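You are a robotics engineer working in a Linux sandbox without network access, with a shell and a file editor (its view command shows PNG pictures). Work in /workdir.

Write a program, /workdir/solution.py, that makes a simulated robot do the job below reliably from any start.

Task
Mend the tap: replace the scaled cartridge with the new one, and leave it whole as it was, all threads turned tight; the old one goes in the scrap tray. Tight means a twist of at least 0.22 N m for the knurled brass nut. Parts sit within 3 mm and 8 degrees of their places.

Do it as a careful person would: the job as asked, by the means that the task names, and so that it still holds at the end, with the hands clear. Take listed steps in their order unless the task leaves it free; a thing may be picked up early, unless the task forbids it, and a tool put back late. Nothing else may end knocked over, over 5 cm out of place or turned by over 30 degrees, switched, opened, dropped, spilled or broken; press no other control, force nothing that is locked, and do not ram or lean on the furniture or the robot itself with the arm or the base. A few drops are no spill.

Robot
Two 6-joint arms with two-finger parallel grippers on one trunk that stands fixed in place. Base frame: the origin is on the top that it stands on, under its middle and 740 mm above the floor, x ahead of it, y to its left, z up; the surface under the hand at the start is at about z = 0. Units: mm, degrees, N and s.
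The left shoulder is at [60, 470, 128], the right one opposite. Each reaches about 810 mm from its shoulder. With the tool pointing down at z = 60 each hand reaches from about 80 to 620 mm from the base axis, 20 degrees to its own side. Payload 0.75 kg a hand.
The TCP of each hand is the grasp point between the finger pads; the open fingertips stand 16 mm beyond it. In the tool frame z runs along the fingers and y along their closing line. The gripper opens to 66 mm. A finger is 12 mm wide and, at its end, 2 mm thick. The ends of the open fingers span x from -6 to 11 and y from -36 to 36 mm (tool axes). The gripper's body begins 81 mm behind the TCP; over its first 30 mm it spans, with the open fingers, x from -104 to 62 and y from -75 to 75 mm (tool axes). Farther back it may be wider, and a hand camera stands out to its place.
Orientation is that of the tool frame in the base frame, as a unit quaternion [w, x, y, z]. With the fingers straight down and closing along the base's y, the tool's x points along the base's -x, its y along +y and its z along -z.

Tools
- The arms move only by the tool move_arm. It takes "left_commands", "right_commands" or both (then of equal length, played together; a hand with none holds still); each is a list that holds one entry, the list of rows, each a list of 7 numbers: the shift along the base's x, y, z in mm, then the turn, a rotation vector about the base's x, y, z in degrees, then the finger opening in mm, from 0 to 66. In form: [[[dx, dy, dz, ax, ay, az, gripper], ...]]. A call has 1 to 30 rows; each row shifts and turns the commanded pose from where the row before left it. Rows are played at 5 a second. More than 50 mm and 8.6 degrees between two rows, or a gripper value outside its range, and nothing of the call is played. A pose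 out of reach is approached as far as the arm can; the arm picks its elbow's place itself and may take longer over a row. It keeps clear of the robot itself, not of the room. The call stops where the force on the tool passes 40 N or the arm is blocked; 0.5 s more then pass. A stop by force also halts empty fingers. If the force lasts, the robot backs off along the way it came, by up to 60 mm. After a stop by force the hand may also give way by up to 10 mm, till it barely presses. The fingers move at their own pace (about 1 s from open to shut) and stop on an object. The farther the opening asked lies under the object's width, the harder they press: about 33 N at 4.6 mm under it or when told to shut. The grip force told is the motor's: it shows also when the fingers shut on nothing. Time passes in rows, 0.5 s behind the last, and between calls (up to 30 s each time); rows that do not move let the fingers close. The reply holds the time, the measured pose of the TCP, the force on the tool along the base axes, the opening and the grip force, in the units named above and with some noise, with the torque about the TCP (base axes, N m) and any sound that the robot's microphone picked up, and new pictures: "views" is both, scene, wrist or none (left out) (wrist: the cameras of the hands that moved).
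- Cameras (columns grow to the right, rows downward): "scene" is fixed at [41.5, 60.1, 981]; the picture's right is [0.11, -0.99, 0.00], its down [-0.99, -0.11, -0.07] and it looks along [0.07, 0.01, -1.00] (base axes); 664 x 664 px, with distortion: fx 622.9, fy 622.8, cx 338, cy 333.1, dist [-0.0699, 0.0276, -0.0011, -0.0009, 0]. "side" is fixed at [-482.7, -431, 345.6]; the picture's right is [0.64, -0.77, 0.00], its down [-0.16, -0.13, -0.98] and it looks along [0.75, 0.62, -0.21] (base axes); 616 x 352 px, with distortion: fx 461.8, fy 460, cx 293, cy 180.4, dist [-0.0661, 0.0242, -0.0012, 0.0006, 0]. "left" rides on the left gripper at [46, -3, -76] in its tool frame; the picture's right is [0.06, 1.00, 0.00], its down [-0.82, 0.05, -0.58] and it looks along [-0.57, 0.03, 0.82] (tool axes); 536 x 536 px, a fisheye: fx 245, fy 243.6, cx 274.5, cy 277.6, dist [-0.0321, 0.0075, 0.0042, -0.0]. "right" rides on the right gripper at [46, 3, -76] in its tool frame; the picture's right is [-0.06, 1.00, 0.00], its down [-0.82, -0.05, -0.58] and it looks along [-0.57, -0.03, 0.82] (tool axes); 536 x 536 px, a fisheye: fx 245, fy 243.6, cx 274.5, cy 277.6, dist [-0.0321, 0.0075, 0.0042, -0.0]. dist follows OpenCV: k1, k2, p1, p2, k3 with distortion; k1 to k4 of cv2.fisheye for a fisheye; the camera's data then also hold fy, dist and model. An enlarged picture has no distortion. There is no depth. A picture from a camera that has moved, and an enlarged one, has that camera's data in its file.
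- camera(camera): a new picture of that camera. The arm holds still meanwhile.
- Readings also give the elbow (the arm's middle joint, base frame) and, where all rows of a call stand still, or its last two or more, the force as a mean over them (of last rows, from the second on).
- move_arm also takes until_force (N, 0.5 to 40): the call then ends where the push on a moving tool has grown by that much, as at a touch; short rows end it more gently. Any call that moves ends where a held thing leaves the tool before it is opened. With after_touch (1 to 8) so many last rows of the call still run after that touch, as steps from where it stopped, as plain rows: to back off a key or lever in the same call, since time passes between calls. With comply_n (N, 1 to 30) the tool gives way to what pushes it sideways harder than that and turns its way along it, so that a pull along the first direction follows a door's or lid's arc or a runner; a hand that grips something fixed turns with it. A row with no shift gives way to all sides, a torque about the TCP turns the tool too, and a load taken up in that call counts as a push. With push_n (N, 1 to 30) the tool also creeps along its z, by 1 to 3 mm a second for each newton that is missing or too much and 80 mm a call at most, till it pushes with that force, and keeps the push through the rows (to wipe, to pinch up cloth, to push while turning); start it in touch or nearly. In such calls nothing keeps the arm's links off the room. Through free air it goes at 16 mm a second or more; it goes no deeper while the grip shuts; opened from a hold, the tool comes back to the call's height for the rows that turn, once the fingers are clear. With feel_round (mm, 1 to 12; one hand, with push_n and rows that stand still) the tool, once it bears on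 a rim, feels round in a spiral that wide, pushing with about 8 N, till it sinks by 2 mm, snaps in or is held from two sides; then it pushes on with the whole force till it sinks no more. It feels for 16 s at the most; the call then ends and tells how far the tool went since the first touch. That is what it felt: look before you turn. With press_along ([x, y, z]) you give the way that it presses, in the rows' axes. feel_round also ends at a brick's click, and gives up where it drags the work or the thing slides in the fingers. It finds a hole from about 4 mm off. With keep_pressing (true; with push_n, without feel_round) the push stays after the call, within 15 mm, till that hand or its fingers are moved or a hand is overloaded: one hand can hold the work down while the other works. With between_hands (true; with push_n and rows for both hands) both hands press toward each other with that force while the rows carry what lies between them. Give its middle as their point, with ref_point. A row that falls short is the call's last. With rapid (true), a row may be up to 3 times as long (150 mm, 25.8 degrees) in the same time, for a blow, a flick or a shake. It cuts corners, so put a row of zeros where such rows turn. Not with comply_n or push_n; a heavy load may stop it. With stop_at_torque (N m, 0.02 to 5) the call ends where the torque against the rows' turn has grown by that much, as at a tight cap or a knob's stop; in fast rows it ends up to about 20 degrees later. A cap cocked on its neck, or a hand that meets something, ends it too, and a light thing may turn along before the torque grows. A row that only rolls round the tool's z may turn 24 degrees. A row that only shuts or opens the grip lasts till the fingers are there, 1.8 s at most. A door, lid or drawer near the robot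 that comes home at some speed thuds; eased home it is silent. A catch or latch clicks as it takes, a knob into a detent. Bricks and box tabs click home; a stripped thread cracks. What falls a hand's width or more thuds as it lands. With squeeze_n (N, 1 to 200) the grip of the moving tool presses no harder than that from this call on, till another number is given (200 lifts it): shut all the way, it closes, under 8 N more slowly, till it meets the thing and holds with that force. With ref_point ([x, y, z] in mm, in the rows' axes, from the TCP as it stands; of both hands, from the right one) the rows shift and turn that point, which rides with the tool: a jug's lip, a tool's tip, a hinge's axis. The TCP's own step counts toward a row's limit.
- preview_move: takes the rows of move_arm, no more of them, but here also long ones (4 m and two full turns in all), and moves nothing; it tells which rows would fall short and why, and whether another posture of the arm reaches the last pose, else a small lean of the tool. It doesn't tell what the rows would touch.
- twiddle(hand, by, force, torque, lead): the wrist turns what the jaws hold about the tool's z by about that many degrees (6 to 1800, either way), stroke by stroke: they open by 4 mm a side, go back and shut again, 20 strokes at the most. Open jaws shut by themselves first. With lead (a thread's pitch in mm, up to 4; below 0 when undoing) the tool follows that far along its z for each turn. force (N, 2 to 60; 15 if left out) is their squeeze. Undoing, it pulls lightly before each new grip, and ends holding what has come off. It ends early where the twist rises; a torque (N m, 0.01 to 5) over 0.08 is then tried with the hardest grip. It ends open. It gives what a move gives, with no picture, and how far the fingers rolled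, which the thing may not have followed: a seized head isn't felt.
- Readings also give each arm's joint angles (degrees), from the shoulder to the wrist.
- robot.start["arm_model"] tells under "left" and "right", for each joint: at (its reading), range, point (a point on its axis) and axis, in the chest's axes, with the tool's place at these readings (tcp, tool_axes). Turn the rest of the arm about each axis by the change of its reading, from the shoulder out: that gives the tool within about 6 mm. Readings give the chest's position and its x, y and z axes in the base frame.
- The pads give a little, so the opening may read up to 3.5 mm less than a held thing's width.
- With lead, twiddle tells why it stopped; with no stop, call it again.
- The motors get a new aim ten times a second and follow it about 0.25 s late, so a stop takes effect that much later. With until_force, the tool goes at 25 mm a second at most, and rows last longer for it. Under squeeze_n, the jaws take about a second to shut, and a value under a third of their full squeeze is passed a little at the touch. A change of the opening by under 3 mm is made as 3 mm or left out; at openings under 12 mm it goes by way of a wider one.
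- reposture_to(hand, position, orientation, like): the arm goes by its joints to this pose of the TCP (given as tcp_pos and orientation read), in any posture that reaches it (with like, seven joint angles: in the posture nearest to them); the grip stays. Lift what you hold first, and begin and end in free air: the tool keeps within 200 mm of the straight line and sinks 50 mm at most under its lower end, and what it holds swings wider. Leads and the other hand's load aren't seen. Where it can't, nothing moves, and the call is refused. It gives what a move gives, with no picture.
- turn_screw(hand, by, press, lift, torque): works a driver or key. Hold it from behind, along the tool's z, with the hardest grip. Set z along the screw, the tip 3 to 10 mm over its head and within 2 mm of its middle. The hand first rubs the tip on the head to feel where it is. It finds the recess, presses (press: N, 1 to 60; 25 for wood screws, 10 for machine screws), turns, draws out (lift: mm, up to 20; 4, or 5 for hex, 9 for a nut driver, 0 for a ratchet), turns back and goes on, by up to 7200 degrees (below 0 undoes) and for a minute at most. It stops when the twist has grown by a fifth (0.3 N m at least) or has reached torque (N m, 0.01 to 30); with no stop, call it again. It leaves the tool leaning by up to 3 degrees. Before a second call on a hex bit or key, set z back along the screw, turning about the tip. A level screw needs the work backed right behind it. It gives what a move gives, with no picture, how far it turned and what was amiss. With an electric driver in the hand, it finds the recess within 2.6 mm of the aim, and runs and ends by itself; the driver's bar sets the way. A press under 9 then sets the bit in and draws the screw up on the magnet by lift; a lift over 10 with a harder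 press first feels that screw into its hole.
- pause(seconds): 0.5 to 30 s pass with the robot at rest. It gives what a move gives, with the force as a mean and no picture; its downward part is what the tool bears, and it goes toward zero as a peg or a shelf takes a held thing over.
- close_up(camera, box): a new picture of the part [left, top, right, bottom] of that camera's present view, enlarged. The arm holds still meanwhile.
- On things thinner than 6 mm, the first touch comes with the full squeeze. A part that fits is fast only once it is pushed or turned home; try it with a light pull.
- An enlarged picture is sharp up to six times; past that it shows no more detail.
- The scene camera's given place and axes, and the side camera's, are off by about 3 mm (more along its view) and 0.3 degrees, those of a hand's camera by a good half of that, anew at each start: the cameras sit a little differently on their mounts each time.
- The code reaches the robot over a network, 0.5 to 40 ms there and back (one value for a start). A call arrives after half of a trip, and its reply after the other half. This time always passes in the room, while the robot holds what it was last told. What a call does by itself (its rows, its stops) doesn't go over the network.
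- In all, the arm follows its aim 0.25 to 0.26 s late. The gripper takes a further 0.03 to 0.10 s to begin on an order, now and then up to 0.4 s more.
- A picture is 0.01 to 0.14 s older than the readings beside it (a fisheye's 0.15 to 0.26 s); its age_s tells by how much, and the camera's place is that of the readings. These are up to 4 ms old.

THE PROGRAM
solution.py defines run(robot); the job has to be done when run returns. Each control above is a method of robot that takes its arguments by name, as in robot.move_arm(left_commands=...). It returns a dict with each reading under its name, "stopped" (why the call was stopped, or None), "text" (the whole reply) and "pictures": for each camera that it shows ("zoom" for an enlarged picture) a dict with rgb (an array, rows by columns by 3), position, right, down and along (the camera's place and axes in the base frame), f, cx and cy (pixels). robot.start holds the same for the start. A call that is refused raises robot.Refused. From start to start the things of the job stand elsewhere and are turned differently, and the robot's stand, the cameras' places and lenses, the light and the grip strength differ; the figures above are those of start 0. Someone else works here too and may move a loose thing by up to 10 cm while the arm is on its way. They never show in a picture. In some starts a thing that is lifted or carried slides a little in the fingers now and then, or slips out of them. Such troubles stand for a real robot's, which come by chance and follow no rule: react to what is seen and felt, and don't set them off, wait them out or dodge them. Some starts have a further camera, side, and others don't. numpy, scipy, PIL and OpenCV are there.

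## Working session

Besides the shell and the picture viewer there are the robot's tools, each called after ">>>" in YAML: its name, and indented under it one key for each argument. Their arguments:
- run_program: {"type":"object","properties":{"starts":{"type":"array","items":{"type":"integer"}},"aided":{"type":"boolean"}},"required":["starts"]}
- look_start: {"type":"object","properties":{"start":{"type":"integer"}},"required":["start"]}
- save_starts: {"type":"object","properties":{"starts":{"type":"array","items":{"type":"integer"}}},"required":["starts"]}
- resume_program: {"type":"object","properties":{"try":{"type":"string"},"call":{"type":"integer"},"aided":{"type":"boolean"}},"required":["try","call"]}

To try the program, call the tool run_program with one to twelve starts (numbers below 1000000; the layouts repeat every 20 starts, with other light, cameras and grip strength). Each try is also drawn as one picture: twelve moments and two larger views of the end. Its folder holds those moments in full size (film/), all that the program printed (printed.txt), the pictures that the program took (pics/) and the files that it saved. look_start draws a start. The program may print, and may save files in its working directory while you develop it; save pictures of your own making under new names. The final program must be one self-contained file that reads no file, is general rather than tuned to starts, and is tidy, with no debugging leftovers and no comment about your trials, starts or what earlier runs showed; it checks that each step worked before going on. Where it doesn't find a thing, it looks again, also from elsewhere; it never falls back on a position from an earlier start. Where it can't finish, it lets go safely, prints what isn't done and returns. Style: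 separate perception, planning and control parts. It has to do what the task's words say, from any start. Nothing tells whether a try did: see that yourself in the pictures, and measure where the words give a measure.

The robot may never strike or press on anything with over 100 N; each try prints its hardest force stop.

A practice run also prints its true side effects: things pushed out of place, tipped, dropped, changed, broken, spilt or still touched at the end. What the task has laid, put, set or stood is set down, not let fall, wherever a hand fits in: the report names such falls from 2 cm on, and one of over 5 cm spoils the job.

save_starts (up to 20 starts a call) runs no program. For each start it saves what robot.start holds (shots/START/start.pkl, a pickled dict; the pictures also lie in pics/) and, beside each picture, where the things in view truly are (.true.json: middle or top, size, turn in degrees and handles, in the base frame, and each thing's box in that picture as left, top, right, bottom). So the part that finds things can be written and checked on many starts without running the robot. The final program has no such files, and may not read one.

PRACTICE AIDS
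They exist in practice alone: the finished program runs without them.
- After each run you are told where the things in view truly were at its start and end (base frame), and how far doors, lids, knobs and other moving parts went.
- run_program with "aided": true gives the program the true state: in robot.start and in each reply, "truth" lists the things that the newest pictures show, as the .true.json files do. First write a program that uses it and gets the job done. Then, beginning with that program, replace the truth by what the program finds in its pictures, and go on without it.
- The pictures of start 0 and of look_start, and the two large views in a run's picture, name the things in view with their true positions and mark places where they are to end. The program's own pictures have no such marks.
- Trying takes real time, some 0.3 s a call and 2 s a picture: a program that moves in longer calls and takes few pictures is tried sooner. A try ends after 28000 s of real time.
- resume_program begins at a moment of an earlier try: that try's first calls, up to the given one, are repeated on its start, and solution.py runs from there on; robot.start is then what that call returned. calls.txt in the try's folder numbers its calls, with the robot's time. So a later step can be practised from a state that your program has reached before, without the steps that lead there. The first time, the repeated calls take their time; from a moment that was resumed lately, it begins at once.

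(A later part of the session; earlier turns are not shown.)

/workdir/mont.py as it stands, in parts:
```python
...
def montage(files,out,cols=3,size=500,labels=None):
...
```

View /workdir/view/b.png

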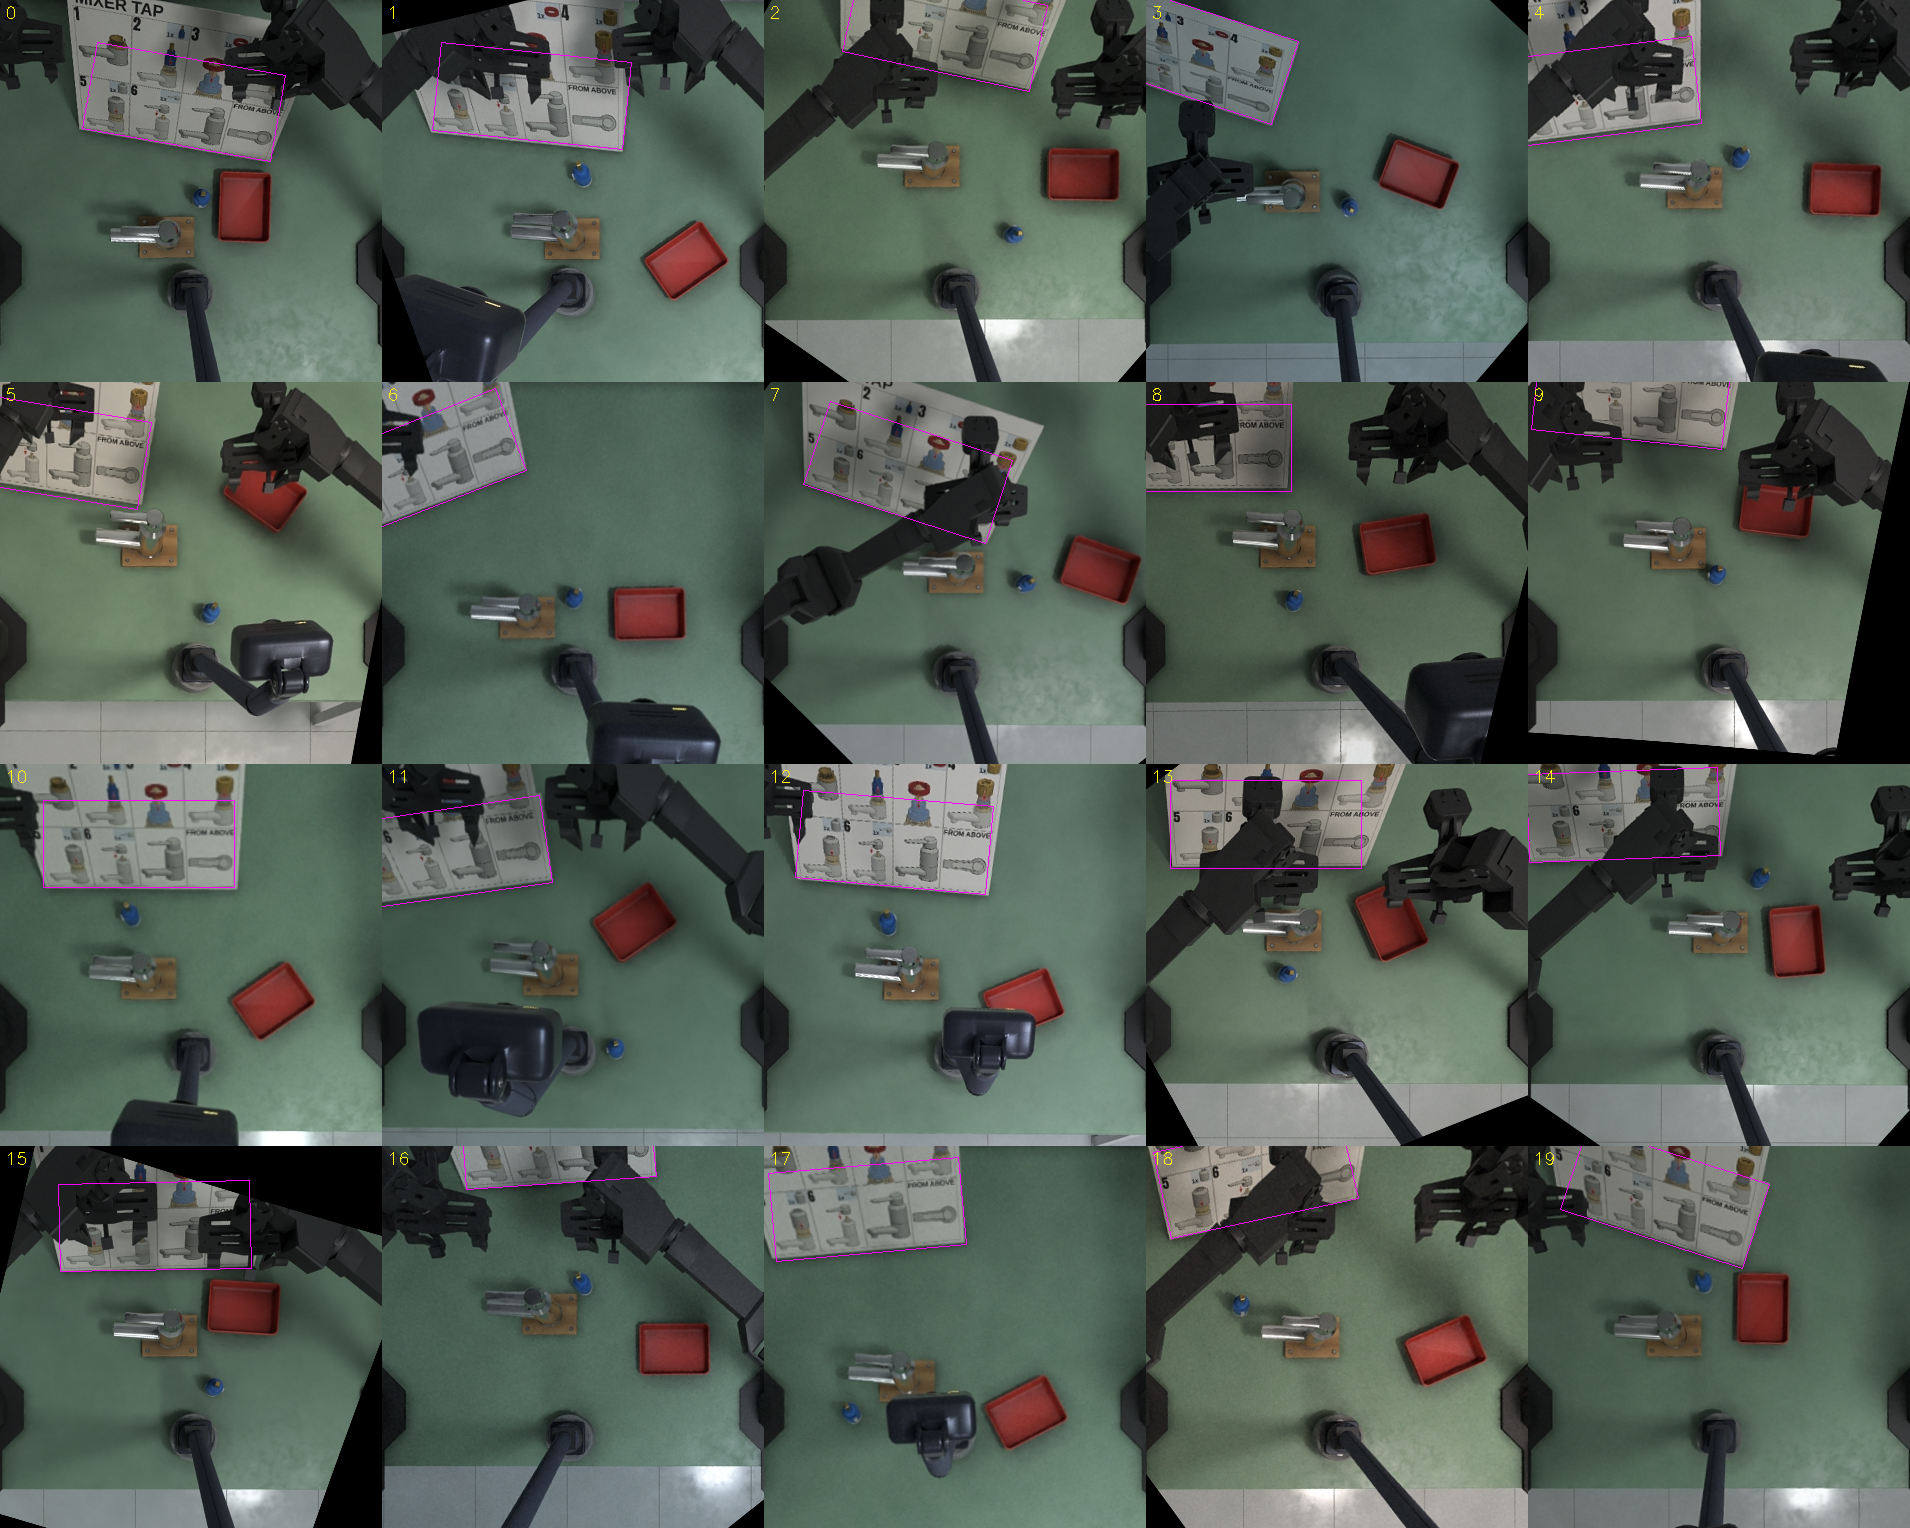

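```bash
cd /workdir/dev; rm -f ../view/b.png; python - <<'E'
from base import *
import sys; sys.path.insert(0,'..'); import mont
L=[(6,2),(6,4),(7,0),(7,1),(7,3),(7,5),(8,0),(8,1),(8,3),(8,4),(9,2),(10,0)]
ims=[];lb=[]
for r,i in L:
    s=pickle.load(open(f'../runs/{r:03d}_start4/shots.pkl','rb'))[i]; ims.append(s['zoom']['rgb'][...,::-1].copy()); lb.append(f"{r},{i} {s['tag']} {s['cam']}"); print(r,i,s['zoom']['rgb'].shape,s['zoom']['f'],s['r']['left_tcp_pos'])
mont.montage(ims,'../view/b.png',4,470,lb)
L=[(10,1),(10,3),(10,5),(11,0),(11,1),(11,2),(11,4),(11,6)]
ims=[];lb=[]
for r,i in L:
    s=pickle.load(open(f'../runs/{r:03d}_start4/shots.pkl','rb'))[i]; ims.append(s['zoom']['rgb'][...,::-1].copy()); lb.append(f"{r},{i} {s['tag']} {s['cam']}"); print(r,i,s['zoom']['rgb'].shape,s['zoom']['f'],s['r']['left_tcp_pos'])
mont.montage(ims,'../view/c.png',4,470,lb)
for r in (13,17):
    for i,s in enumerate(pickle.load(open(f'../runs/{r:03d}_start4/shots.pkl','rb'))): print(r,i,s['tag'],s['cam'])
E
```

```text
6 2 (536, 536, 3) 536.1 [224.5, 57.3, 134.6]
6 4 (536, 536, 3) 488.8 [225.2, 56.7, 172.8]
7 0 (536, 536, 3) 495.9 [108.0, 161.5, 43.4]
7 1 (536, 536, 3) 633.3 [224.6, 56.7, 170.7]
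7 3 (536, 536, 3) 491.7 [224.3, 56.1, 134.9]
7 5 (536, 536, 3) 490.3 [225.5, 54.6, 177.1]
8 0 (536, 536, 3) 494.9 [112.3, 75.3, 82.0]
8 1 (536, 536, 3) 563.7 [224.2, 57.1, 128.9]
8 3 (536, 536, 3) 573.4 [224.1, 57.2, 128.7]
8 4 (536, 536, 3) 606.5 [224.6, 56.5, 96.0]
9 2 (536, 536, 3) 505.0 [225.2, 57.3, 155.8]
10 0 (536, 536, 3) 484.0 [313.2, 118.3, 75.7]
10 1 (536, 536, 3) 659.8 [223.8, 56.4, 129.8]
10 3 (536, 536, 3) 587.8 [224.4, 56.2, 109.0]
10 5 (536, 536, 3) 497.6 [224.5, 55.1, 171.0]
11 0 (536, 536, 3) 747.0 [140.5, -11.0, 59.3]
11 1 (536, 536, 3) 622.9 [225.2, 56.3, 166.5]
11 2 (536, 536, 3) 569.8 [224.2, 55.9, 126.9]
11 4 (536, 536, 3) 497.4 [224.8, 54.1, 171.8]
11 6 (536, 536, 3) 619.8 [292.1, 55.3, 181.3]
13 0 ring above left
13 1 ring on left
13 2 nut above left
13 3 nut down side
17 0 dome above left
17 1 dome down side
17 2 lever parked left
17 3 lever above left
```

View /workdir/view/b.png

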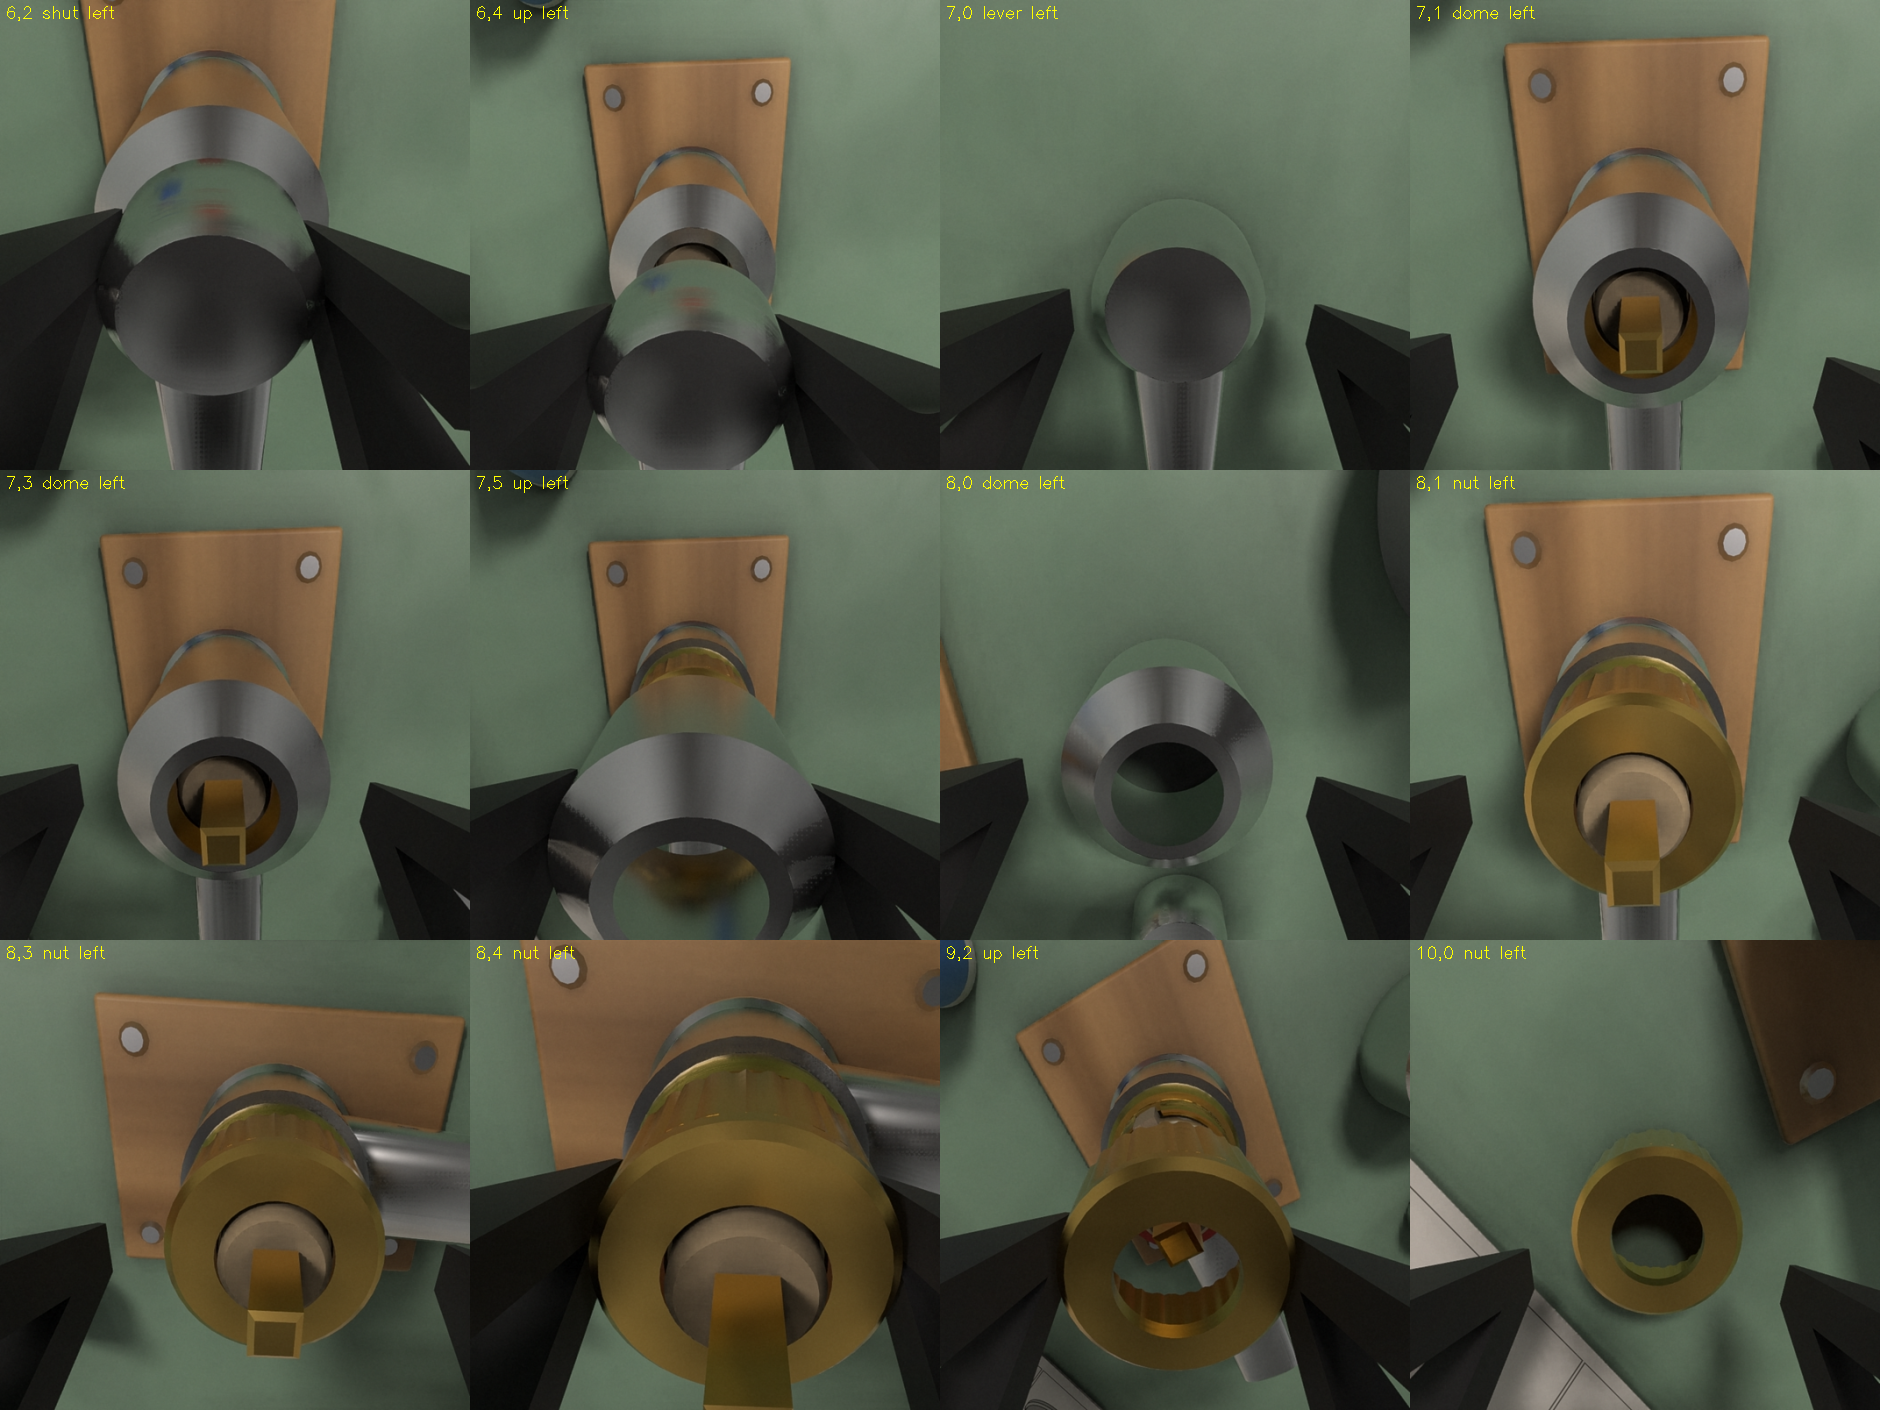

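View /workdir/view/c.png

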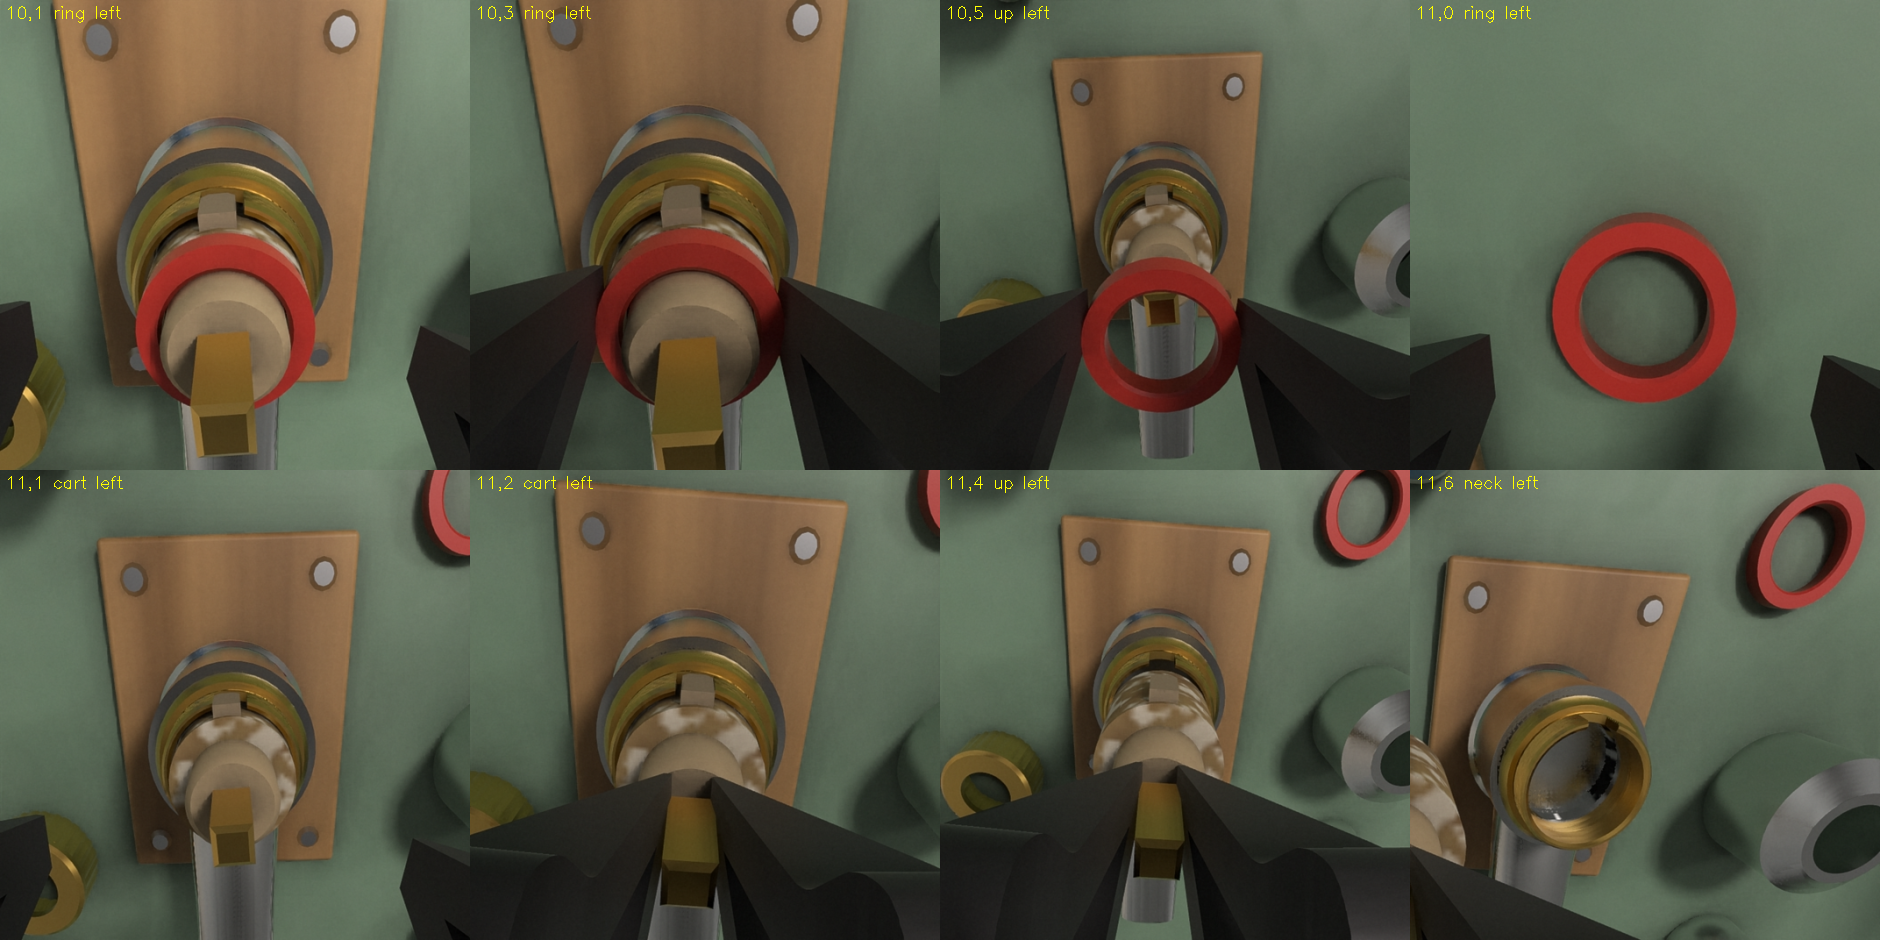

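```bash
mkdir -p /workdir/src; cd /workdir; cat > src/a_head.py <<'E'
"""Mend the tap.

The lever, the dome cover, the nut and the ring are taken off and stood on the table, the scaled
cartridge is set into the scrap tray, the new one is put in with its lug in the slot, and the
other parts go back in reverse order.

Lengths are in mm and angles in degrees. A pose is a 4 x 4 matrix.
"""
from dataclasses import dataclass, field
from functools import cached_property

import cv2
import numpy as np
from scipy.optimize import least_squares
from scipy.spatial.transform import Rotation


class Mishap(Exception):
    """A step did not work out; it may be tried again."""


class GiveUp(Exception):
    """The job cannot be finished."""


# ======================================================================================
# Geometry
# ======================================================================================

DOWN = np.diag([-1.0, 1.0, -1.0, 1.0])  # the tool with its fingers straight down, at yaw 0


def pose(position=(0, 0, 0), turn=(0, 0, 0)):
    """The pose with this position and this rotation vector."""
    matrix = np.eye(4)
    matrix[:3, :3] = cv2.Rodrigues(np.radians(np.asarray(turn, float)))[0]
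    matrix[:3, 3] = position
    return matrix


def upright(x=0.0, y=0.0, z=0.0, yaw=0.0):
    return pose((x, y, z), (0, 0, yaw))


def inverse(matrix):
    return np.linalg.inv(matrix)


def carry(matrix, points):
    """Points given in the frame `matrix`, in the frame that it is given in."""
    return np.asarray(points, float) @ matrix[:3, :3].T + matrix[:3, 3]


def turn_of(matrix):
    return Rotation.from_matrix(matrix[:3, :3]).as_rotvec(degrees=True)


def six(matrix):
    """Position and rotation vector in one array."""
    return np.r_[matrix[:3, 3], turn_of(matrix)]


def from_six(values):
    return pose(values[:3], values[3:])


def step_between(start, end):
    """The shift and the turn, both in base axes, that lead from one pose to the other."""
    return np.r_[end[:3, 3] - start[:3, 3], turn_of(end[:3, :3] @ start[:3, :3].T)]


def stepped(start, step):
    end = pose(turn=step[3:]) @ start
    end[:3, 3] = start[:3, 3] + step[:3]
    return end


def yaw_of(matrix):
    """The heading of a frame, upright or pointing down, taken from its y axis."""
    return np.degrees(np.arctan2(-matrix[0, 1], matrix[1, 1]))


def tilt_of(matrix):
    return np.degrees(np.arccos(np.clip(matrix[2, 2], -1, 1)))


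def levelled(matrix):
    return upright(*matrix[:3, 3], yaw_of(matrix))


def wrap(angle, period=360.0):
    return (angle + period / 2) % period - period / 2


def circle(count):
    """Unit vectors evenly spread round the z axis."""
    angle = np.linspace(0, 2 * np.pi, count, endpoint=False)
    return np.c_[np.cos(angle), np.sin(angle), np.zeros(count)]


def spread(*deviations):
    """The covariance of independent errors of these sizes."""
    return np.diag(np.square(np.array(deviations, float)))


E
python - <<'E'
import pickle,numpy as np
np.set_printoptions(precision=3,suppress=True,linewidth=170)
print(pickle.load(open('/workdir/dev/cal4.pkl','rb')))
s=pickle.load(open('/workdir/shots/0/start.pkl','rb'))
print({k:v for k,v in s.items() if k not in('pictures','text')})
print({k:v for k,v in s['pictures']['left'].items() if k!='rgb'})
print({k:v for k,v in s['pictures']['scene'].items() if k!='rgb'})
d=pickle.load(open('/workdir/runs/011_start4/shots.pkl','rb')) if 0 else None
E
sed -n 1,12p runs/021_start4/calls.txt | cut -c1-220; cat runs/021_start4/printed.txt | cut -c1-200 | head -40
```

```text
[  1.373  -0.      0.28   -1.462  -2.21   -1.092   0.277   2.088   0.367  -0.033   0.052   0.036 221.815  48.362  -0.885]
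{'stopped': None, 'time': 0.0, 'left_tcp_pos': [361.1, 273.8, 266.8], 'left_orientation': [-0.008, 0.001, 1.0, 0.005], 'left_wrist_force': [0.5, 0.6, 0.7], 'left_wrist_torque': [-0.01, 0.03, -0.02], 'left_opening': 66.1, 'left_finger_force': 0.0, 'left_joint angles': [33.1, 1.2, 0.0, 81.1, 0.0, 98.8, 33.0], 'left_elbow': [114.9, 434.1, 427.1], 'right_tcp_pos': [335.5, -106.9, 264.7], 'right_orientation': [-0.008, -0.004, 1.0, -0.01], 'right_wrist_force': [-0.1, 0.0, -0.5], 'right_wrist_torque': [0.0, -0.01, -0.02], 'right_opening': 66.1, 'right_finger_force': 0.0, 'right_joint angles': [52.8, 23.1, 0.0, 50.8, 0.1, 107.6, 52.3], 'right_elbow': [163.9, -333.0, 381.0], 'chest position': [-0.0, -0.1, 128.1], 'chest axes': [[1.0, 0.0004, 0.0], [-0.0004, 1.0, 0.0], [0.0, 0.0, 1.0]], 'arm_model': {'left': {'at': [33.1, 1.21, 0.0, 81.14, 0.0, 98.76, 32.95], 'range': [[-175.0, 175.0], [-104.0, 70.0], [0.0, 0.0], [2.0, 178.0], [-175.0, 175.0], [-105.0, 126.0], [-175.0, 175.0]], 'point': [[60.0, 470.0, -48.0], [60.0, 470.0, 0.0], [60.0, 470.0, 0.0], [115.2, 434.0, 298.7], [281.2, 325.8, 325.3], [364.2, 271.6, 338.7], [362.5, 272.7, 233.9]], 'axis': [[0.0, 0.0, -1.0], [0.5461, 0.8377, 0.0], [0.0, 0.0, 0.0], [0.5461, 0.8377, 0.0], [-0.8302, 0.5413, -0.1331], [0.5462, 0.8377, 0.0], [0.0163, -0.0106, 0.9998]], 'slides': [False, False, False, False, False, False, False], 'tcp': [361.1, 273.8, 138.9], 'tool_axes': [[-0.9999, 0.0018, 0.0155], [0.0019, 0.9999, 0.0105], [-0.0155, 0.0106, -0.9998]]}, 'right': {'at': [52.77, 23.06, 0.0, 50.77, 0.07, 107.58, 52.34], 'range': [[-175.0, 175.0], [-104.0, 70.0], [0.0, 0.0], [2.0, 178.0], [-175.0, 175.0], [-105.0, 126.0], [-175.0, 175.0]], 'point': [[60.0, -470.0, -48.0], [60.0, -470.0, 0.0], [60.0, -470.0, 0.0], [164.2, -332.8, 252.7], [280.5, -179.8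, 308.4], [338.6, -103.4, 336.2], [336.9, -105.3, 231.5]], 'axis': [[0.0, 0.0, 1.0], [-0.7963, 0.605, 0.0], [0.0, 0.0, 0.0], [-0.7963, 0.605, 0.0], [0.581, 0.7648, 0.2784], [-0.7965, 0.6047, 0.0011], [-0.0159, -0.019, -0.9997]], 'slides': [False, False, False, False, False, False, False], 'tcp': [335.5, -107.2, 136.6], 'tool_axes': [[-0.9999, -0.0071, 0.0152], [-0.0074, 0.9998, -0.0189], [-0.0151, -0.019, -0.9997]]}}}
{'position': array([316.5, 270.9, 343.2]), 'right': array([-0.058,  0.998,  0.011]), 'down': array([0.826, 0.042, 0.562]), 'along': array([ 0.561,  0.042, -0.827]), 'f': 245.0, 'cx': 274.5, 'cy': 277.6, 'fy': 243.6, 'dist': array([-0.032,  0.007,  0.004, -0.   ]), 'model': 'fisheye', 'age_s': 0.177}
{'position': array([ 41.5,  60.1, 981. ]), 'right': array([ 0.112, -0.994,  0.   ]), 'down': array([-0.991, -0.112, -0.075]), 'along': array([ 0.074,  0.008, -0.997]), 'f': 622.9, 'cx': 338.0, 'cy': 333.1, 'fy': 622.8, 'dist': array([-0.07 ,  0.028, -0.001, -0.001,  0.   ]), 'model': 'radial', 'age_s': 0.024}
1 2.0 s move_arm
2 3.1 s move_arm
3 6.0 s move_arm
4 6.9 s move_arm
5 7.8 s move_arm
6 8.8 s move_arm
7 9.7 s move_arm
8 10.6 s move_arm
9 11.5 s move_arm
10 12.4 s move_arm
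11 13.4 s move_arm
12 14.4 s move_arm
go(2) t796.5 p[221.5  51.7 168.4] tilt[0.04 0.05] yaw 88.1 F[1.4, -3.3, 0.6] M[-0.01, 0.05, -0.07] o36.5 f26.2 
go(0) t797.4 p[221.   52.9 162.1] tilt[-0.04  0.13] yaw 88.3 F[1.6, -3.6, -0.4] M[0.05, -0.03, -0.03] o36.5 f26.8 
go(0) t798.5 p[221.2  51.9 157.7] tilt[ 0.04 -0.11] yaw 88.2 F[1.2, -3.1, 1.1] M[0.08, 0.02, 0.04] o36.5 f26.7 
    T lever ([221.0, 83.0, 158.0], -179.0, 0, [139.0, 176.0])
down t801.0 p[221.3  52.2 148.9] tilt[ 0.11 -0.36] yaw 88.3 F[0.3, -1.3, 0.8] M[0.02, 0.02, 0.02] o36.5 f27.0 
    T lever ([221.0, 83.0, 149.0], -179.0, 1, [130.0, 168.0])
spiral t807.4 p[220.9  52.1 136.7] tilt[ 0.25 -1.01] yaw 88.1 F[-1.9, -0.3, -1.8] M[-0.12, -0.09, 0.01] o36.5 f26.2 
    T lever ([221.0, 83.0, 136.0], -180.0, 1, [117.0, 156.0])
push 4 t808.9 p[221.3  51.9 136.1] tilt[ 0.33 -1.1 ] yaw 88.1 F[1.9, -2.4, 10.0] M[0.15, 0.09, 0.0] o36.5 f26.7 
    T lever ([221.0, 83.0, 136.0], -180.0, 1, [116.0, 155.0])
push 8 t810.5 p[221.4  51.9 136.1] tilt[ 0.33 -1.1 ] yaw 88.1 F[0.0, -1.7, 8.4] M[0.05, 0.07, -0.01] o36.5 f27.0 
    T lever ([221.0, 83.0, 136.0], -180.0, 1, [116.0, 155.0])
push 12 t812.0 p[221.4  51.9 135.8] tilt[ 0.41 -1.34] yaw 88.1 F[-0.2, -1.1, 13.3] M[0.15, 0.07, 0.04] o36.5 f26.7 
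    T lever ([221.0, 82.0, 136.0], 180.0, 1, [116.0, 155.0])
push 16 t813.5 p[221.5  51.9 135.6] tilt[ 0.63 -1.92] yaw 88.1 F[-0.4, 1.5, 16.0] M[0.09, 0.03, 0.0] o36.5 f25.9 
    T lever ([221.0, 82.0, 136.0], 180.0, 1, [116.0, 155.0])
push 20 t815.1 p[221.   51.8 134.6] tilt[ 0.63 -2.08] yaw 88.1 F[-1.3, 3.6, 21.0] M[0.2, 0.12, 0.13] o36.5 f26.1 
     >> ['heard: snap']
    T lever ([221.0, 82.0, 135.0], 180.0, 1, [116.0, 154.0])
{'stopped': None, 'time': 815.1, 'chest position': [0.1, -0.1, 127.9], 'chest axes': [[1.0, 0.0, 0.0001], [0.0, 1.0, 0.0], [-0.0001, 0.0, 1.0]], 'heard': 'snap', 'stops so far': '1, the hardest at 43 
relax t816.6 p[221.1  51.6 134.6] tilt[ 0.32 -1.42] yaw 88.1 F[-3.1, 0.6, 0.6] M[-0.35, -0.37, 0.19] o36.5 f26.1 
    T lever ([221.0, 82.0, 135.0], 180.0, 0, [117.0, 154.0])
grip t818.1 p[220.4  53.2 133.6] tilt[ 0.1  -0.68] yaw 88.1 F[-1.0, 1.2, 1.7] M[-0.05, 0.01, 0.06] o59.6 f0.2 
    T lever ([221.0, 82.0, 135.0], 180.0, 0, [117.0, 154.0])
```

```bash
cd /workdir; cat > src/e1_arm.py <<'E'
# ======================================================================================
# Planning: the arms
# ======================================================================================

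class Arm:
    """The kinematics of one arm, and what has been learnt about the errors of its readings."""

    def __init__(self, start, side):
        model = start["arm_model"][side]
        chest = np.array(start["chest position"])
        self.moving = [i for i, (low, high) in enumerate(model["range"]) if high > low]
        self.rest, self.points, axes = (np.array(model[key], float)[self.moving]
                                        for key in ("at", "point", "axis"))
        self.points += chest
        self.axes = axes / np.linalg.norm(axes, axis=1, keepdims=True)
        self.tool = frame(np.array(model["tcp"]) + chest, model["tool_axes"])
        self.shoulder, elbow, wrist = self.points[[1, 2, 4]]
        self.span = np.linalg.norm(elbow - self.shoulder) + np.linalg.norm(wrist - elbow)
        self.hand_length = np.linalg.norm(self.tool[:3, 3] - wrist)
        self.offsets = np.zeros(6)  # true joint angles less their readings

    def forward(self, joints, with_jacobian=False):
        chain, axes, points = np.eye(4), [], []
        for axis, point, angle in zip(self.axes, self.points, joints - self.rest):
            axes.append(chain[:3, :3] @ axis)
            points.append(carry(chain, point))
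            link = pose(turn=axis * angle)
            link[:3, 3] = point - link[:3, :3] @ point
            chain = chain @ link
        tool = chain @ self.tool
        if not with_jacobian:
            return tool
        return tool, np.c_[np.radians(np.cross(axes, tool[:3, 3] - np.array(points))), axes].T

    def solve(self, target, joints):
        """The joint angles nearest to `joints` that bring the tool to `target`."""
        joints = np.array(joints, float)
        for _ in range(25):
            tool, jacobian = self.forward(joints, with_jacobian=True)
            change = np.linalg.solve(jacobian.T @ jacobian + 1e-4 * np.eye(6),
                                     jacobian.T @ step_between(tool, target))
            largest = np.abs(change).max()
            joints += change * 15 / max(largest, 15)
            if largest < 1e-3:
                break
        return joints

    def bearing(self, xy):
        away = np.asarray(xy, float)[..., :2] - self.shoulder[:2]
        return np.degrees(np.arctan2(away[..., 1], away[..., 0]))

    def twist(self, xy, yaw):
        """How far the wrist is rolled from the middle of its range at this place and yaw."""
        return wrap(yaw - self.bearing(xy))

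    def ceiling(self, xy):
        """The greatest height that the downward tool reaches in comfort over these places."""
        radius = np.linalg.norm(np.asarray(xy, float)[..., :2] - self.shoulder[:2], axis=-1)
        rise = np.sqrt(np.maximum((self.span - 18) ** 2 - radius ** 2, 0))
        height = self.shoulder[2] + rise - self.hand_length
        return np.where((radius > 190) & (rise > 0), np.minimum(height, 340), -np.inf)


E
cat >> src/a_head.py <<'E'
def frame(position, axes):
    """The pose whose x, y and z axes are the rows of `axes`, made exactly square."""
    left, _, right = np.linalg.svd(np.array(axes, float).T)
    matrix = pose(position)
    matrix[:3, :3] = left @ right
    return matrix


E
cat > src/f1_hand.py <<'E'
# ======================================================================================
# Control
# ======================================================================================

OPEN, SHUT = 66.0, 0.0
STILL = np.zeros(6)
DEAD_BAND = np.array([0.3, 0.65, 0.42, 0.25, 0.25, 0.25])  # how far each joint trails its command
TAKE_UP = 6


class Hand:
    """Moves one hand. All poses are true ones, as far as the arm's errors are known."""

    def __init__(self, robot, side):
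        self.robot, self.side = robot, side
        self.arm = Arm(robot.start, side)
        self.slack = np.zeros(6)
        self.width = OPEN
        self.note(robot.start)

    def note(self, reply):
        def reading(name):
            return np.array(reply[f"{self.side}_{name}"])
        tool = pose(reading("tcp_pos"))
        tool[:3, :3] = Rotation.from_quat(np.roll(reading("orientation"), -1)).as_matrix()
        self.joints = self.arm.solve(tool, reading("joint angles")[self.arm.moving])
        self.opening = float(reading("opening"))
        self.torque = float(reading("wrist_torque") @ tool[:3, 2])
        self.reply = reply

    @property
    def pose(self):
        return self.arm.forward(self.joints + self.arm.offsets)

    def play(self, steps, **options):
        rows = []
        for step in steps:
            pieces = int(max(np.linalg.norm(step[:3]) / 48, np.linalg.norm(step[3:]) / 8.4)) + 1
            rows += [[*map(float, step / pieces), self.width]] * pieces
        for first in range(0, len(rows), 30):
            commands = {f"{self.side}_commands": [rows[first:first + 30]]}
            self.note(self.robot.move_arm(**commands, **options))
            if self.reply["stopped"]:
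                raise Mishap(f"the {self.side} arm stopped: {self.reply['stopped']}")

    def follow(self, poses):
        """Go through these poses, leading each joint by the play that it has to take up."""
        arm, joints, steps = self.arm, self.joints, []
        command = arm.forward(joints + self.slack)
        for target in poses:
            ahead = arm.solve(target, joints + arm.offsets) - arm.offsets
            self.slack = np.clip(self.slack + TAKE_UP * (ahead - joints), -DEAD_BAND, DEAD_BAND)
            following = arm.forward(ahead + self.slack)
            steps.append(step_between(command, following))
            joints, command = ahead, following
        self.play(steps + [STILL])

    def glide(self, target, pace=20):
        """Go straight to a pose near by, `pace` mm to a row."""
        start = self.pose
        step = step_between(start, target)
        rows = int(max(np.linalg.norm(step[:3]) / pace, np.linalg.norm(step[3:]) / 7)) + 1
        self.follow([stepped(start, step * (row + 1) / rows) for row in range(rows)])


E
cat > build.py <<'E'
import sys,glob
s=''.join(open(f).read() for f in sorted(glob.glob('/workdir/src/*.py'))).rstrip('\n')+'\n'
open('/workdir/dev/sol.py','w').write(s)
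for t in sys.argv[1:]: s+='\n\n'+open(f'/workdir/dev/{t}.py').read()
open('/workdir/solution.py','w').write(s)
E
cat > dev/x1.py <<'E'
import pickle
np.set_printoptions(precision=2,suppress=True,linewidth=170)
def run(robot):
    global DEAD_BAND,TAKE_UP
    rng=np.random.default_rng(1); D0=DEAD_BAND.copy(); data=[]
    for side,sg in(('left',1),('right',-1)):
        h=Hand(robot,side); h.glide(upright(260,470*sg,320,0)@DOWN,35); print(step_between(h.pose,upright(260,470*sg,320,0)@DOWN))
        h.glide(upright(60,230*sg,260,-90*sg)@DOWN,35)
        for w in(66,36,14):
            h.width=w; h.play([STILL]*3)
            r=robot.close_up(camera=side,box=[150,170,400,420]); data.append(dict(side=side,zoom=r['pictures']['zoom'],r={k:v for k,v in r.items() if k!='pictures'},rr={k:v for k,v in h.reply.items() if k!='pictures'}))
        h.width=66
        if side=='right' and robot.start['pictures']['scene']['position'][2]%2<1:
          h.glide(upright(100,-30,230,0)@DOWN,35) if 0 else None
          for f,k in((0,0),(1,3),(1,6),(1,15),(1.25,6),(.75,6)):
            DEAD_BAND=D0*f; TAKE_UP=k; h.slack=np.clip(h.slack,-DEAD_BAND,DEAD_BAND); E=[]
            for i in range(8):
                t=upright(*(np.array([260,-80,200])+rng.uniform(-15,15,3)),40+rng.uniform(-5,5))@DOWN; e=[]
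                for j in range(4): h.glide(t); e.append(step_between(t,h.pose))
                E.append(e)
            print(f,k); print(np.sqrt((np.array(E)[1:]**2).mean(0)))
          DEAD_BAND=D0; TAKE_UP=6
        h.glide(upright(260,470*sg,320,0)@DOWN,35)
    print(list(r.keys()))
    pickle.dump(dict(data=data,start=robot.start),open('data.pkl','wb'))
E
python build.py x1
```

```text
(no output)
```

>>> run_program:
  starts: [3,8,13,17,6,2]
  aided: true

```text
start 3: the program ran to its end; ended at 26 s after 18 calls; force stops 0; side effects: none; picture: runs/022_start3/film.png
truly, at the start (base frame, mm): cartridge middle [189.0, -22.0, 43.0], turned 65.0 degrees; chrome dome cover middle [221.0, 100.0, 87.0], turned -180.0 degrees; chrome tap lever middle [221.0, 132.0, 135.0], turned 180.0 degrees; scrap tray top [258.0, -172.0, 4.0], turned -111.0 degrees; tap leaflet middle [522.0, 313.0, 133.0], turned -108.0 degrees; scrap tray middle [258.0, -172.0, 15.0], turned -111.0 degrees
truly, at the end (base frame, mm): cartridge middle [189.0, -22.0, 43.0], turned 65.0 degrees; chrome dome cover middle [221.0, 100.0, 87.0], turned -180.0 degrees; chrome tap lever middle [221.0, 132.0, 135.0], turned 180.0 degrees; scrap tray top [258.0, -172.0, 4.0], turned -111.0 degrees; tap leaflet middle [522.0, 313.0, 133.0], turned -108.0 degrees; scrap tray middle [258.0, -172.0, 15.0], turned -111.0 degrees
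[ 2.6   0.6  -2.5   0.92  0.23 -0.  ]
[ 3.6  -1.1  -1.2  -0.23  0.11 -0.11]
['stopped', 'text', '1.65 times; it has an f, cx and cy of its own', 'truth', 'pictures']

start 8: the program ran to its end; ended at 212 s after 210 calls; force stops 0; side effects: none; picture: runs/022_start8/film.png
truly, at the start (base frame, mm): cartridge middle [149.0, 88.0, 43.0], turned -117.0 degrees; chrome dome cover middle [271.0, 100.0, 87.0], turned -180.0 degrees; chrome tap lever middle [271.0, 132.0, 135.0], turned -180.0 degrees; scrap tray top [267.0, -133.0, 4.0], turned -81.0 degrees; tap leaflet middle [495.0, 309.0, 133.0], turned -90.0 degrees; scrap tray middle [267.0, -133.0, 15.0], turned -81.0 degrees
truly, at the end (base frame, mm): cartridge middle [149.0, 88.0, 43.0], turned -117.0 degrees; chrome dome cover middle [271.0, 100.0, 87.0], turned -180.0 degrees; chrome tap lever middle [271.0, 132.0, 135.0], turned -180.0 degrees; scrap tray top [267.0, -133.0, 4.0], turned -81.0 degrees; tap leaflet middle [495.0, 309.0, 133.0], turned -90.0 degrees
[ 1.8   1.7  -2.2   0.69  0.    0.  ]
[ 2.4   1.1  -8.1  -1.38  0.   -0.23]
0 0
[[2.16 3.32 4.29 0.46 0.42 0.53]
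 [0.89 0.88 1.19 0.29 0.12 0.29]
 [0.64 0.82 0.82 0.26 0.11 0.17]
 [1.13 1.42 0.51 0.28 0.19 0.23]]
1 3
[[1.08 0.93 1.73 0.26 0.52 0.34]
 [1.31 1.41 1.09 0.32 0.41 0.26]
 [1.2  1.29 2.02 0.47 0.24 0.15]
 [0.93 1.91 1.08 0.5  0.32 0.09]]
1 6
[[1.78 0.76 1.63 0.24 0.52 0.27]
 [1.87 0.82 1.09 0.25 0.47 0.31]
 [1.57 1.21 1.45 0.26 0.34 0.27]
 [1.31 1.35 1.26 0.41 0.36 0.13]]
1 15
[[1.55 0.86 1.19 0.29 0.26 0.14]
 [1.48 1.12 0.75 0.29 0.35 0.17]
 [1.13 1.03 1.18 0.31 0.43 0.16]
 [1.25 0.67 0.9  0.23 0.38 0.12]]
1.25 6
[[2.32 1.74 2.77 0.51 0.48 0.29]
 [2.24 2.86 1.35 0.47 0.42 0.33]
 [1.75 2.62 1.21 0.59 0.4  0.38]
 [2.08 2.89 2.   0.76 0.41 0.3 ]]
0.75 6
[[0.99 0.93 1.51 0.42 0.18 0.27]
 [0.51 1.89 1.03 0.34 0.26 0.15]
 [0.98 0.45 0.82 0.17 0.3  0.2 ]
 [1.29 1.31 0.67 0.24 0.28 0.16]]
['stopped', 'text', '1.65 times; it has an f, cx and cy of its own', 'truth', 'pictures']

start 13: the program ran to its end; ended at 27 s after 18 calls; force stops 0; side effects: none; picture: runs/022_start13/film.png
truly, at the start (base frame, mm): cartridge middle [174.0, 118.0, 43.0], turned 171.0 degrees; chrome dome cover middle [271.0, 100.0, 87.0], turned -180.0 degrees; chrome tap lever middle [271.0, 132.0, 135.0], turned -180.0 degrees; scrap tray top [288.0, -104.0, 4.0], turned 24.0 degrees; scrap tray middle [288.0, -104.0, 15.0], turned 24.0 degrees; tap leaflet middle [507.0, 155.0, 133.0], turned -90.0 degrees
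truly, at the end (base frame, mm): cartridge middle [174.0, 118.0, 43.0], turned 171.0 degrees; chrome dome cover middle [271.0, 100.0, 87.0], turned -180.0 degrees; chrome tap lever middle [271.0, 132.0, 135.0], turned -180.0 degrees; scrap tray top [288.0, -104.0, 4.0], turned 24.0 degrees
[ 3.4  -0.8  -4.5   0.8   0.11 -0.  ]
[ 2.1  -0.1  -7.2  -1.6  -0.11  0.23]
['stopped', 'text', '1.65 times; it has an f, cx and cy of its own', 'truth', 'pictures']

start 17: the program ran to its end; ended at 25 s after 18 calls; force stops 0; side effects: none; picture: runs/022_start17/film.png
truly, at the start (base frame, mm): cartridge middle [45.0, 216.0, 43.0], turned 125.0 degrees; chrome dome cover middle [121.0, 100.0, 87.0], turned -180.0 degrees; chrome tap lever middle [121.0, 132.0, 135.0], turned 180.0 degrees; scrap tray top [46.0, -159.0, 4.0], turned -62.0 degrees; tap leaflet middle [501.0, 192.0, 133.0], turned -85.0 degrees
truly, at the end (base frame, mm): cartridge middle [45.0, 216.0, 43.0], turned 125.0 degrees; chrome dome cover middle [121.0, 100.0, 87.0], turned -180.0 degrees; chrome tap lever middle [121.0, 132.0, 135.0], turned 180.0 degrees; scrap tray top [46.0, -159.0, 4.0], turned -62.0 degrees; tap leaflet middle [501.0, 192.0, 133.0], turned -85.0 degrees
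[ 1.    0.7  -1.    0.34  0.46 -0.34]
[ 2.5  -1.2  -1.1  -0.23 -0.    0.34]
['stopped', 'text', '1.65 times; it has an f, cx and cy of its own', 'truth', 'pictures']

start 6: the program ran to its end; ended at 25 s after 18 calls; force stops 0; side effects: none; picture: runs/022_start6/film.png
truly, at the start (base frame, mm): cartridge middle [158.0, -1.0, 43.0], turned -128.0 degrees; chrome dome cover middle [121.0, 100.0, 87.0], turned -180.0 degrees; chrome tap lever middle [121.0, 132.0, 135.0], turned 180.0 degrees; scrap tray top [123.0, -162.0, 4.0], turned -89.0 degrees; tap leaflet middle [460.0, 332.0, 133.0], turned -69.0 degrees
truly, at the end (base frame, mm): cartridge middle [158.0, -1.0, 43.0], turned -128.0 degrees; chrome dome cover middle [121.0, 100.0, 87.0], turned -180.0 degrees; chrome tap lever middle [121.0, 132.0, 135.0], turned 180.0 degrees; scrap tray top [123.0, -162.0, 4.0], turned -89.0 degrees; tap leaflet middle [460.0, 332.0, 133.0], turned -69.0 degrees
[ 1.9   0.2  -3.4   0.57  0.11 -0.11]
[ 1.5  -0.4  -1.1  -0.23  0.34  0.  ]
['stopped', 'text', '1.65 times; it has an f, cx and cy of its own', 'truth', 'pictures']

start 2: the program ran to its end; ended at 214 s after 210 calls; force stops 0; side effects: none; picture: runs/022_start2/film.png
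truly, at the start (base frame, mm): cartridge middle [120.0, -122.0, 43.0], turned -86.0 degrees; chrome dome cover middle [271.0, 50.0, 87.0], turned -180.0 degrees; chrome tap lever middle [271.0, 82.0, 135.0], turned -180.0 degrees; scrap tray top [248.0, -272.0, 4.0], turned -91.0 degrees; scrap tray middle [248.0, -272.0, 15.0], turned -91.0 degrees; tap leaflet middle [577.0, 22.0, 133.0], turned -102.0 degrees
truly, at the end (base frame, mm): cartridge middle [120.0, -122.0, 43.0], turned -86.0 degrees; chrome dome cover middle [271.0, 50.0, 87.0], turned -180.0 degrees; chrome tap lever middle [271.0, 82.0, 135.0], turned -180.0 degrees; scrap tray top [248.0, -272.0, 4.0], turned -91.0 degrees; scrap tray middle [248.0, -272.0, 15.0], turned -91.0 degrees
[-0.1  -0.4  -7.8   1.03  0.46  0.  ]
[ 2.6  -1.3  -4.5  -1.03 -0.11 -0.11]
0 0
[[1.74 2.98 4.93 0.39 0.35 0.47]
 [1.65 0.96 1.39 0.3  0.16 0.3 ]
 [1.09 0.91 0.67 0.14 0.19 0.17]
 [1.02 1.56 0.68 0.23 0.2  0.15]]
1 3
[[1.26 2.23 2.05 0.46 0.52 0.29]
 [1.24 1.16 0.75 0.25 0.33 0.2 ]
 [1.66 2.1  0.69 0.32 0.3  0.22]
 [1.98 1.99 1.27 0.41 0.36 0.13]]
1 6
[[1.36 1.27 1.43 0.31 0.23 0.19]
 [1.57 1.38 1.12 0.45 0.44 0.24]
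 [1.26 1.42 0.59 0.28 0.48 0.19]
 [1.28 0.9  1.38 0.17 0.34 0.17]]
1 15
[[1.83 1.11 1.42 0.25 0.39 0.23]
 [2.28 1.61 0.79 0.34 0.45 0.24]
 [1.94 1.6  1.28 0.39 0.4  0.25]
 [2.09 0.73 1.06 0.25 0.3  0.16]]
1.25 6
[[2.74 1.56 3.38 0.38 0.64 0.28]
 [2.68 1.64 1.42 0.34 0.51 0.26]
 [2.97 1.55 1.72 0.43 0.34 0.37]
 [2.84 1.51 1.55 0.22 0.33 0.22]]
0.75 6
[[0.91 1.39 1.25 0.57 0.23 0.25]
 [0.93 1.56 1.17 0.39 0.21 0.13]
 [1.24 1.63 0.83 0.32 0.36 0.16]
 [0.99 1.44 0.74 0.44 0.22 0.15]]
['stopped', 'text', '1.65 times; it has an f, cx and cy of its own', 'truth', 'pictures']
```

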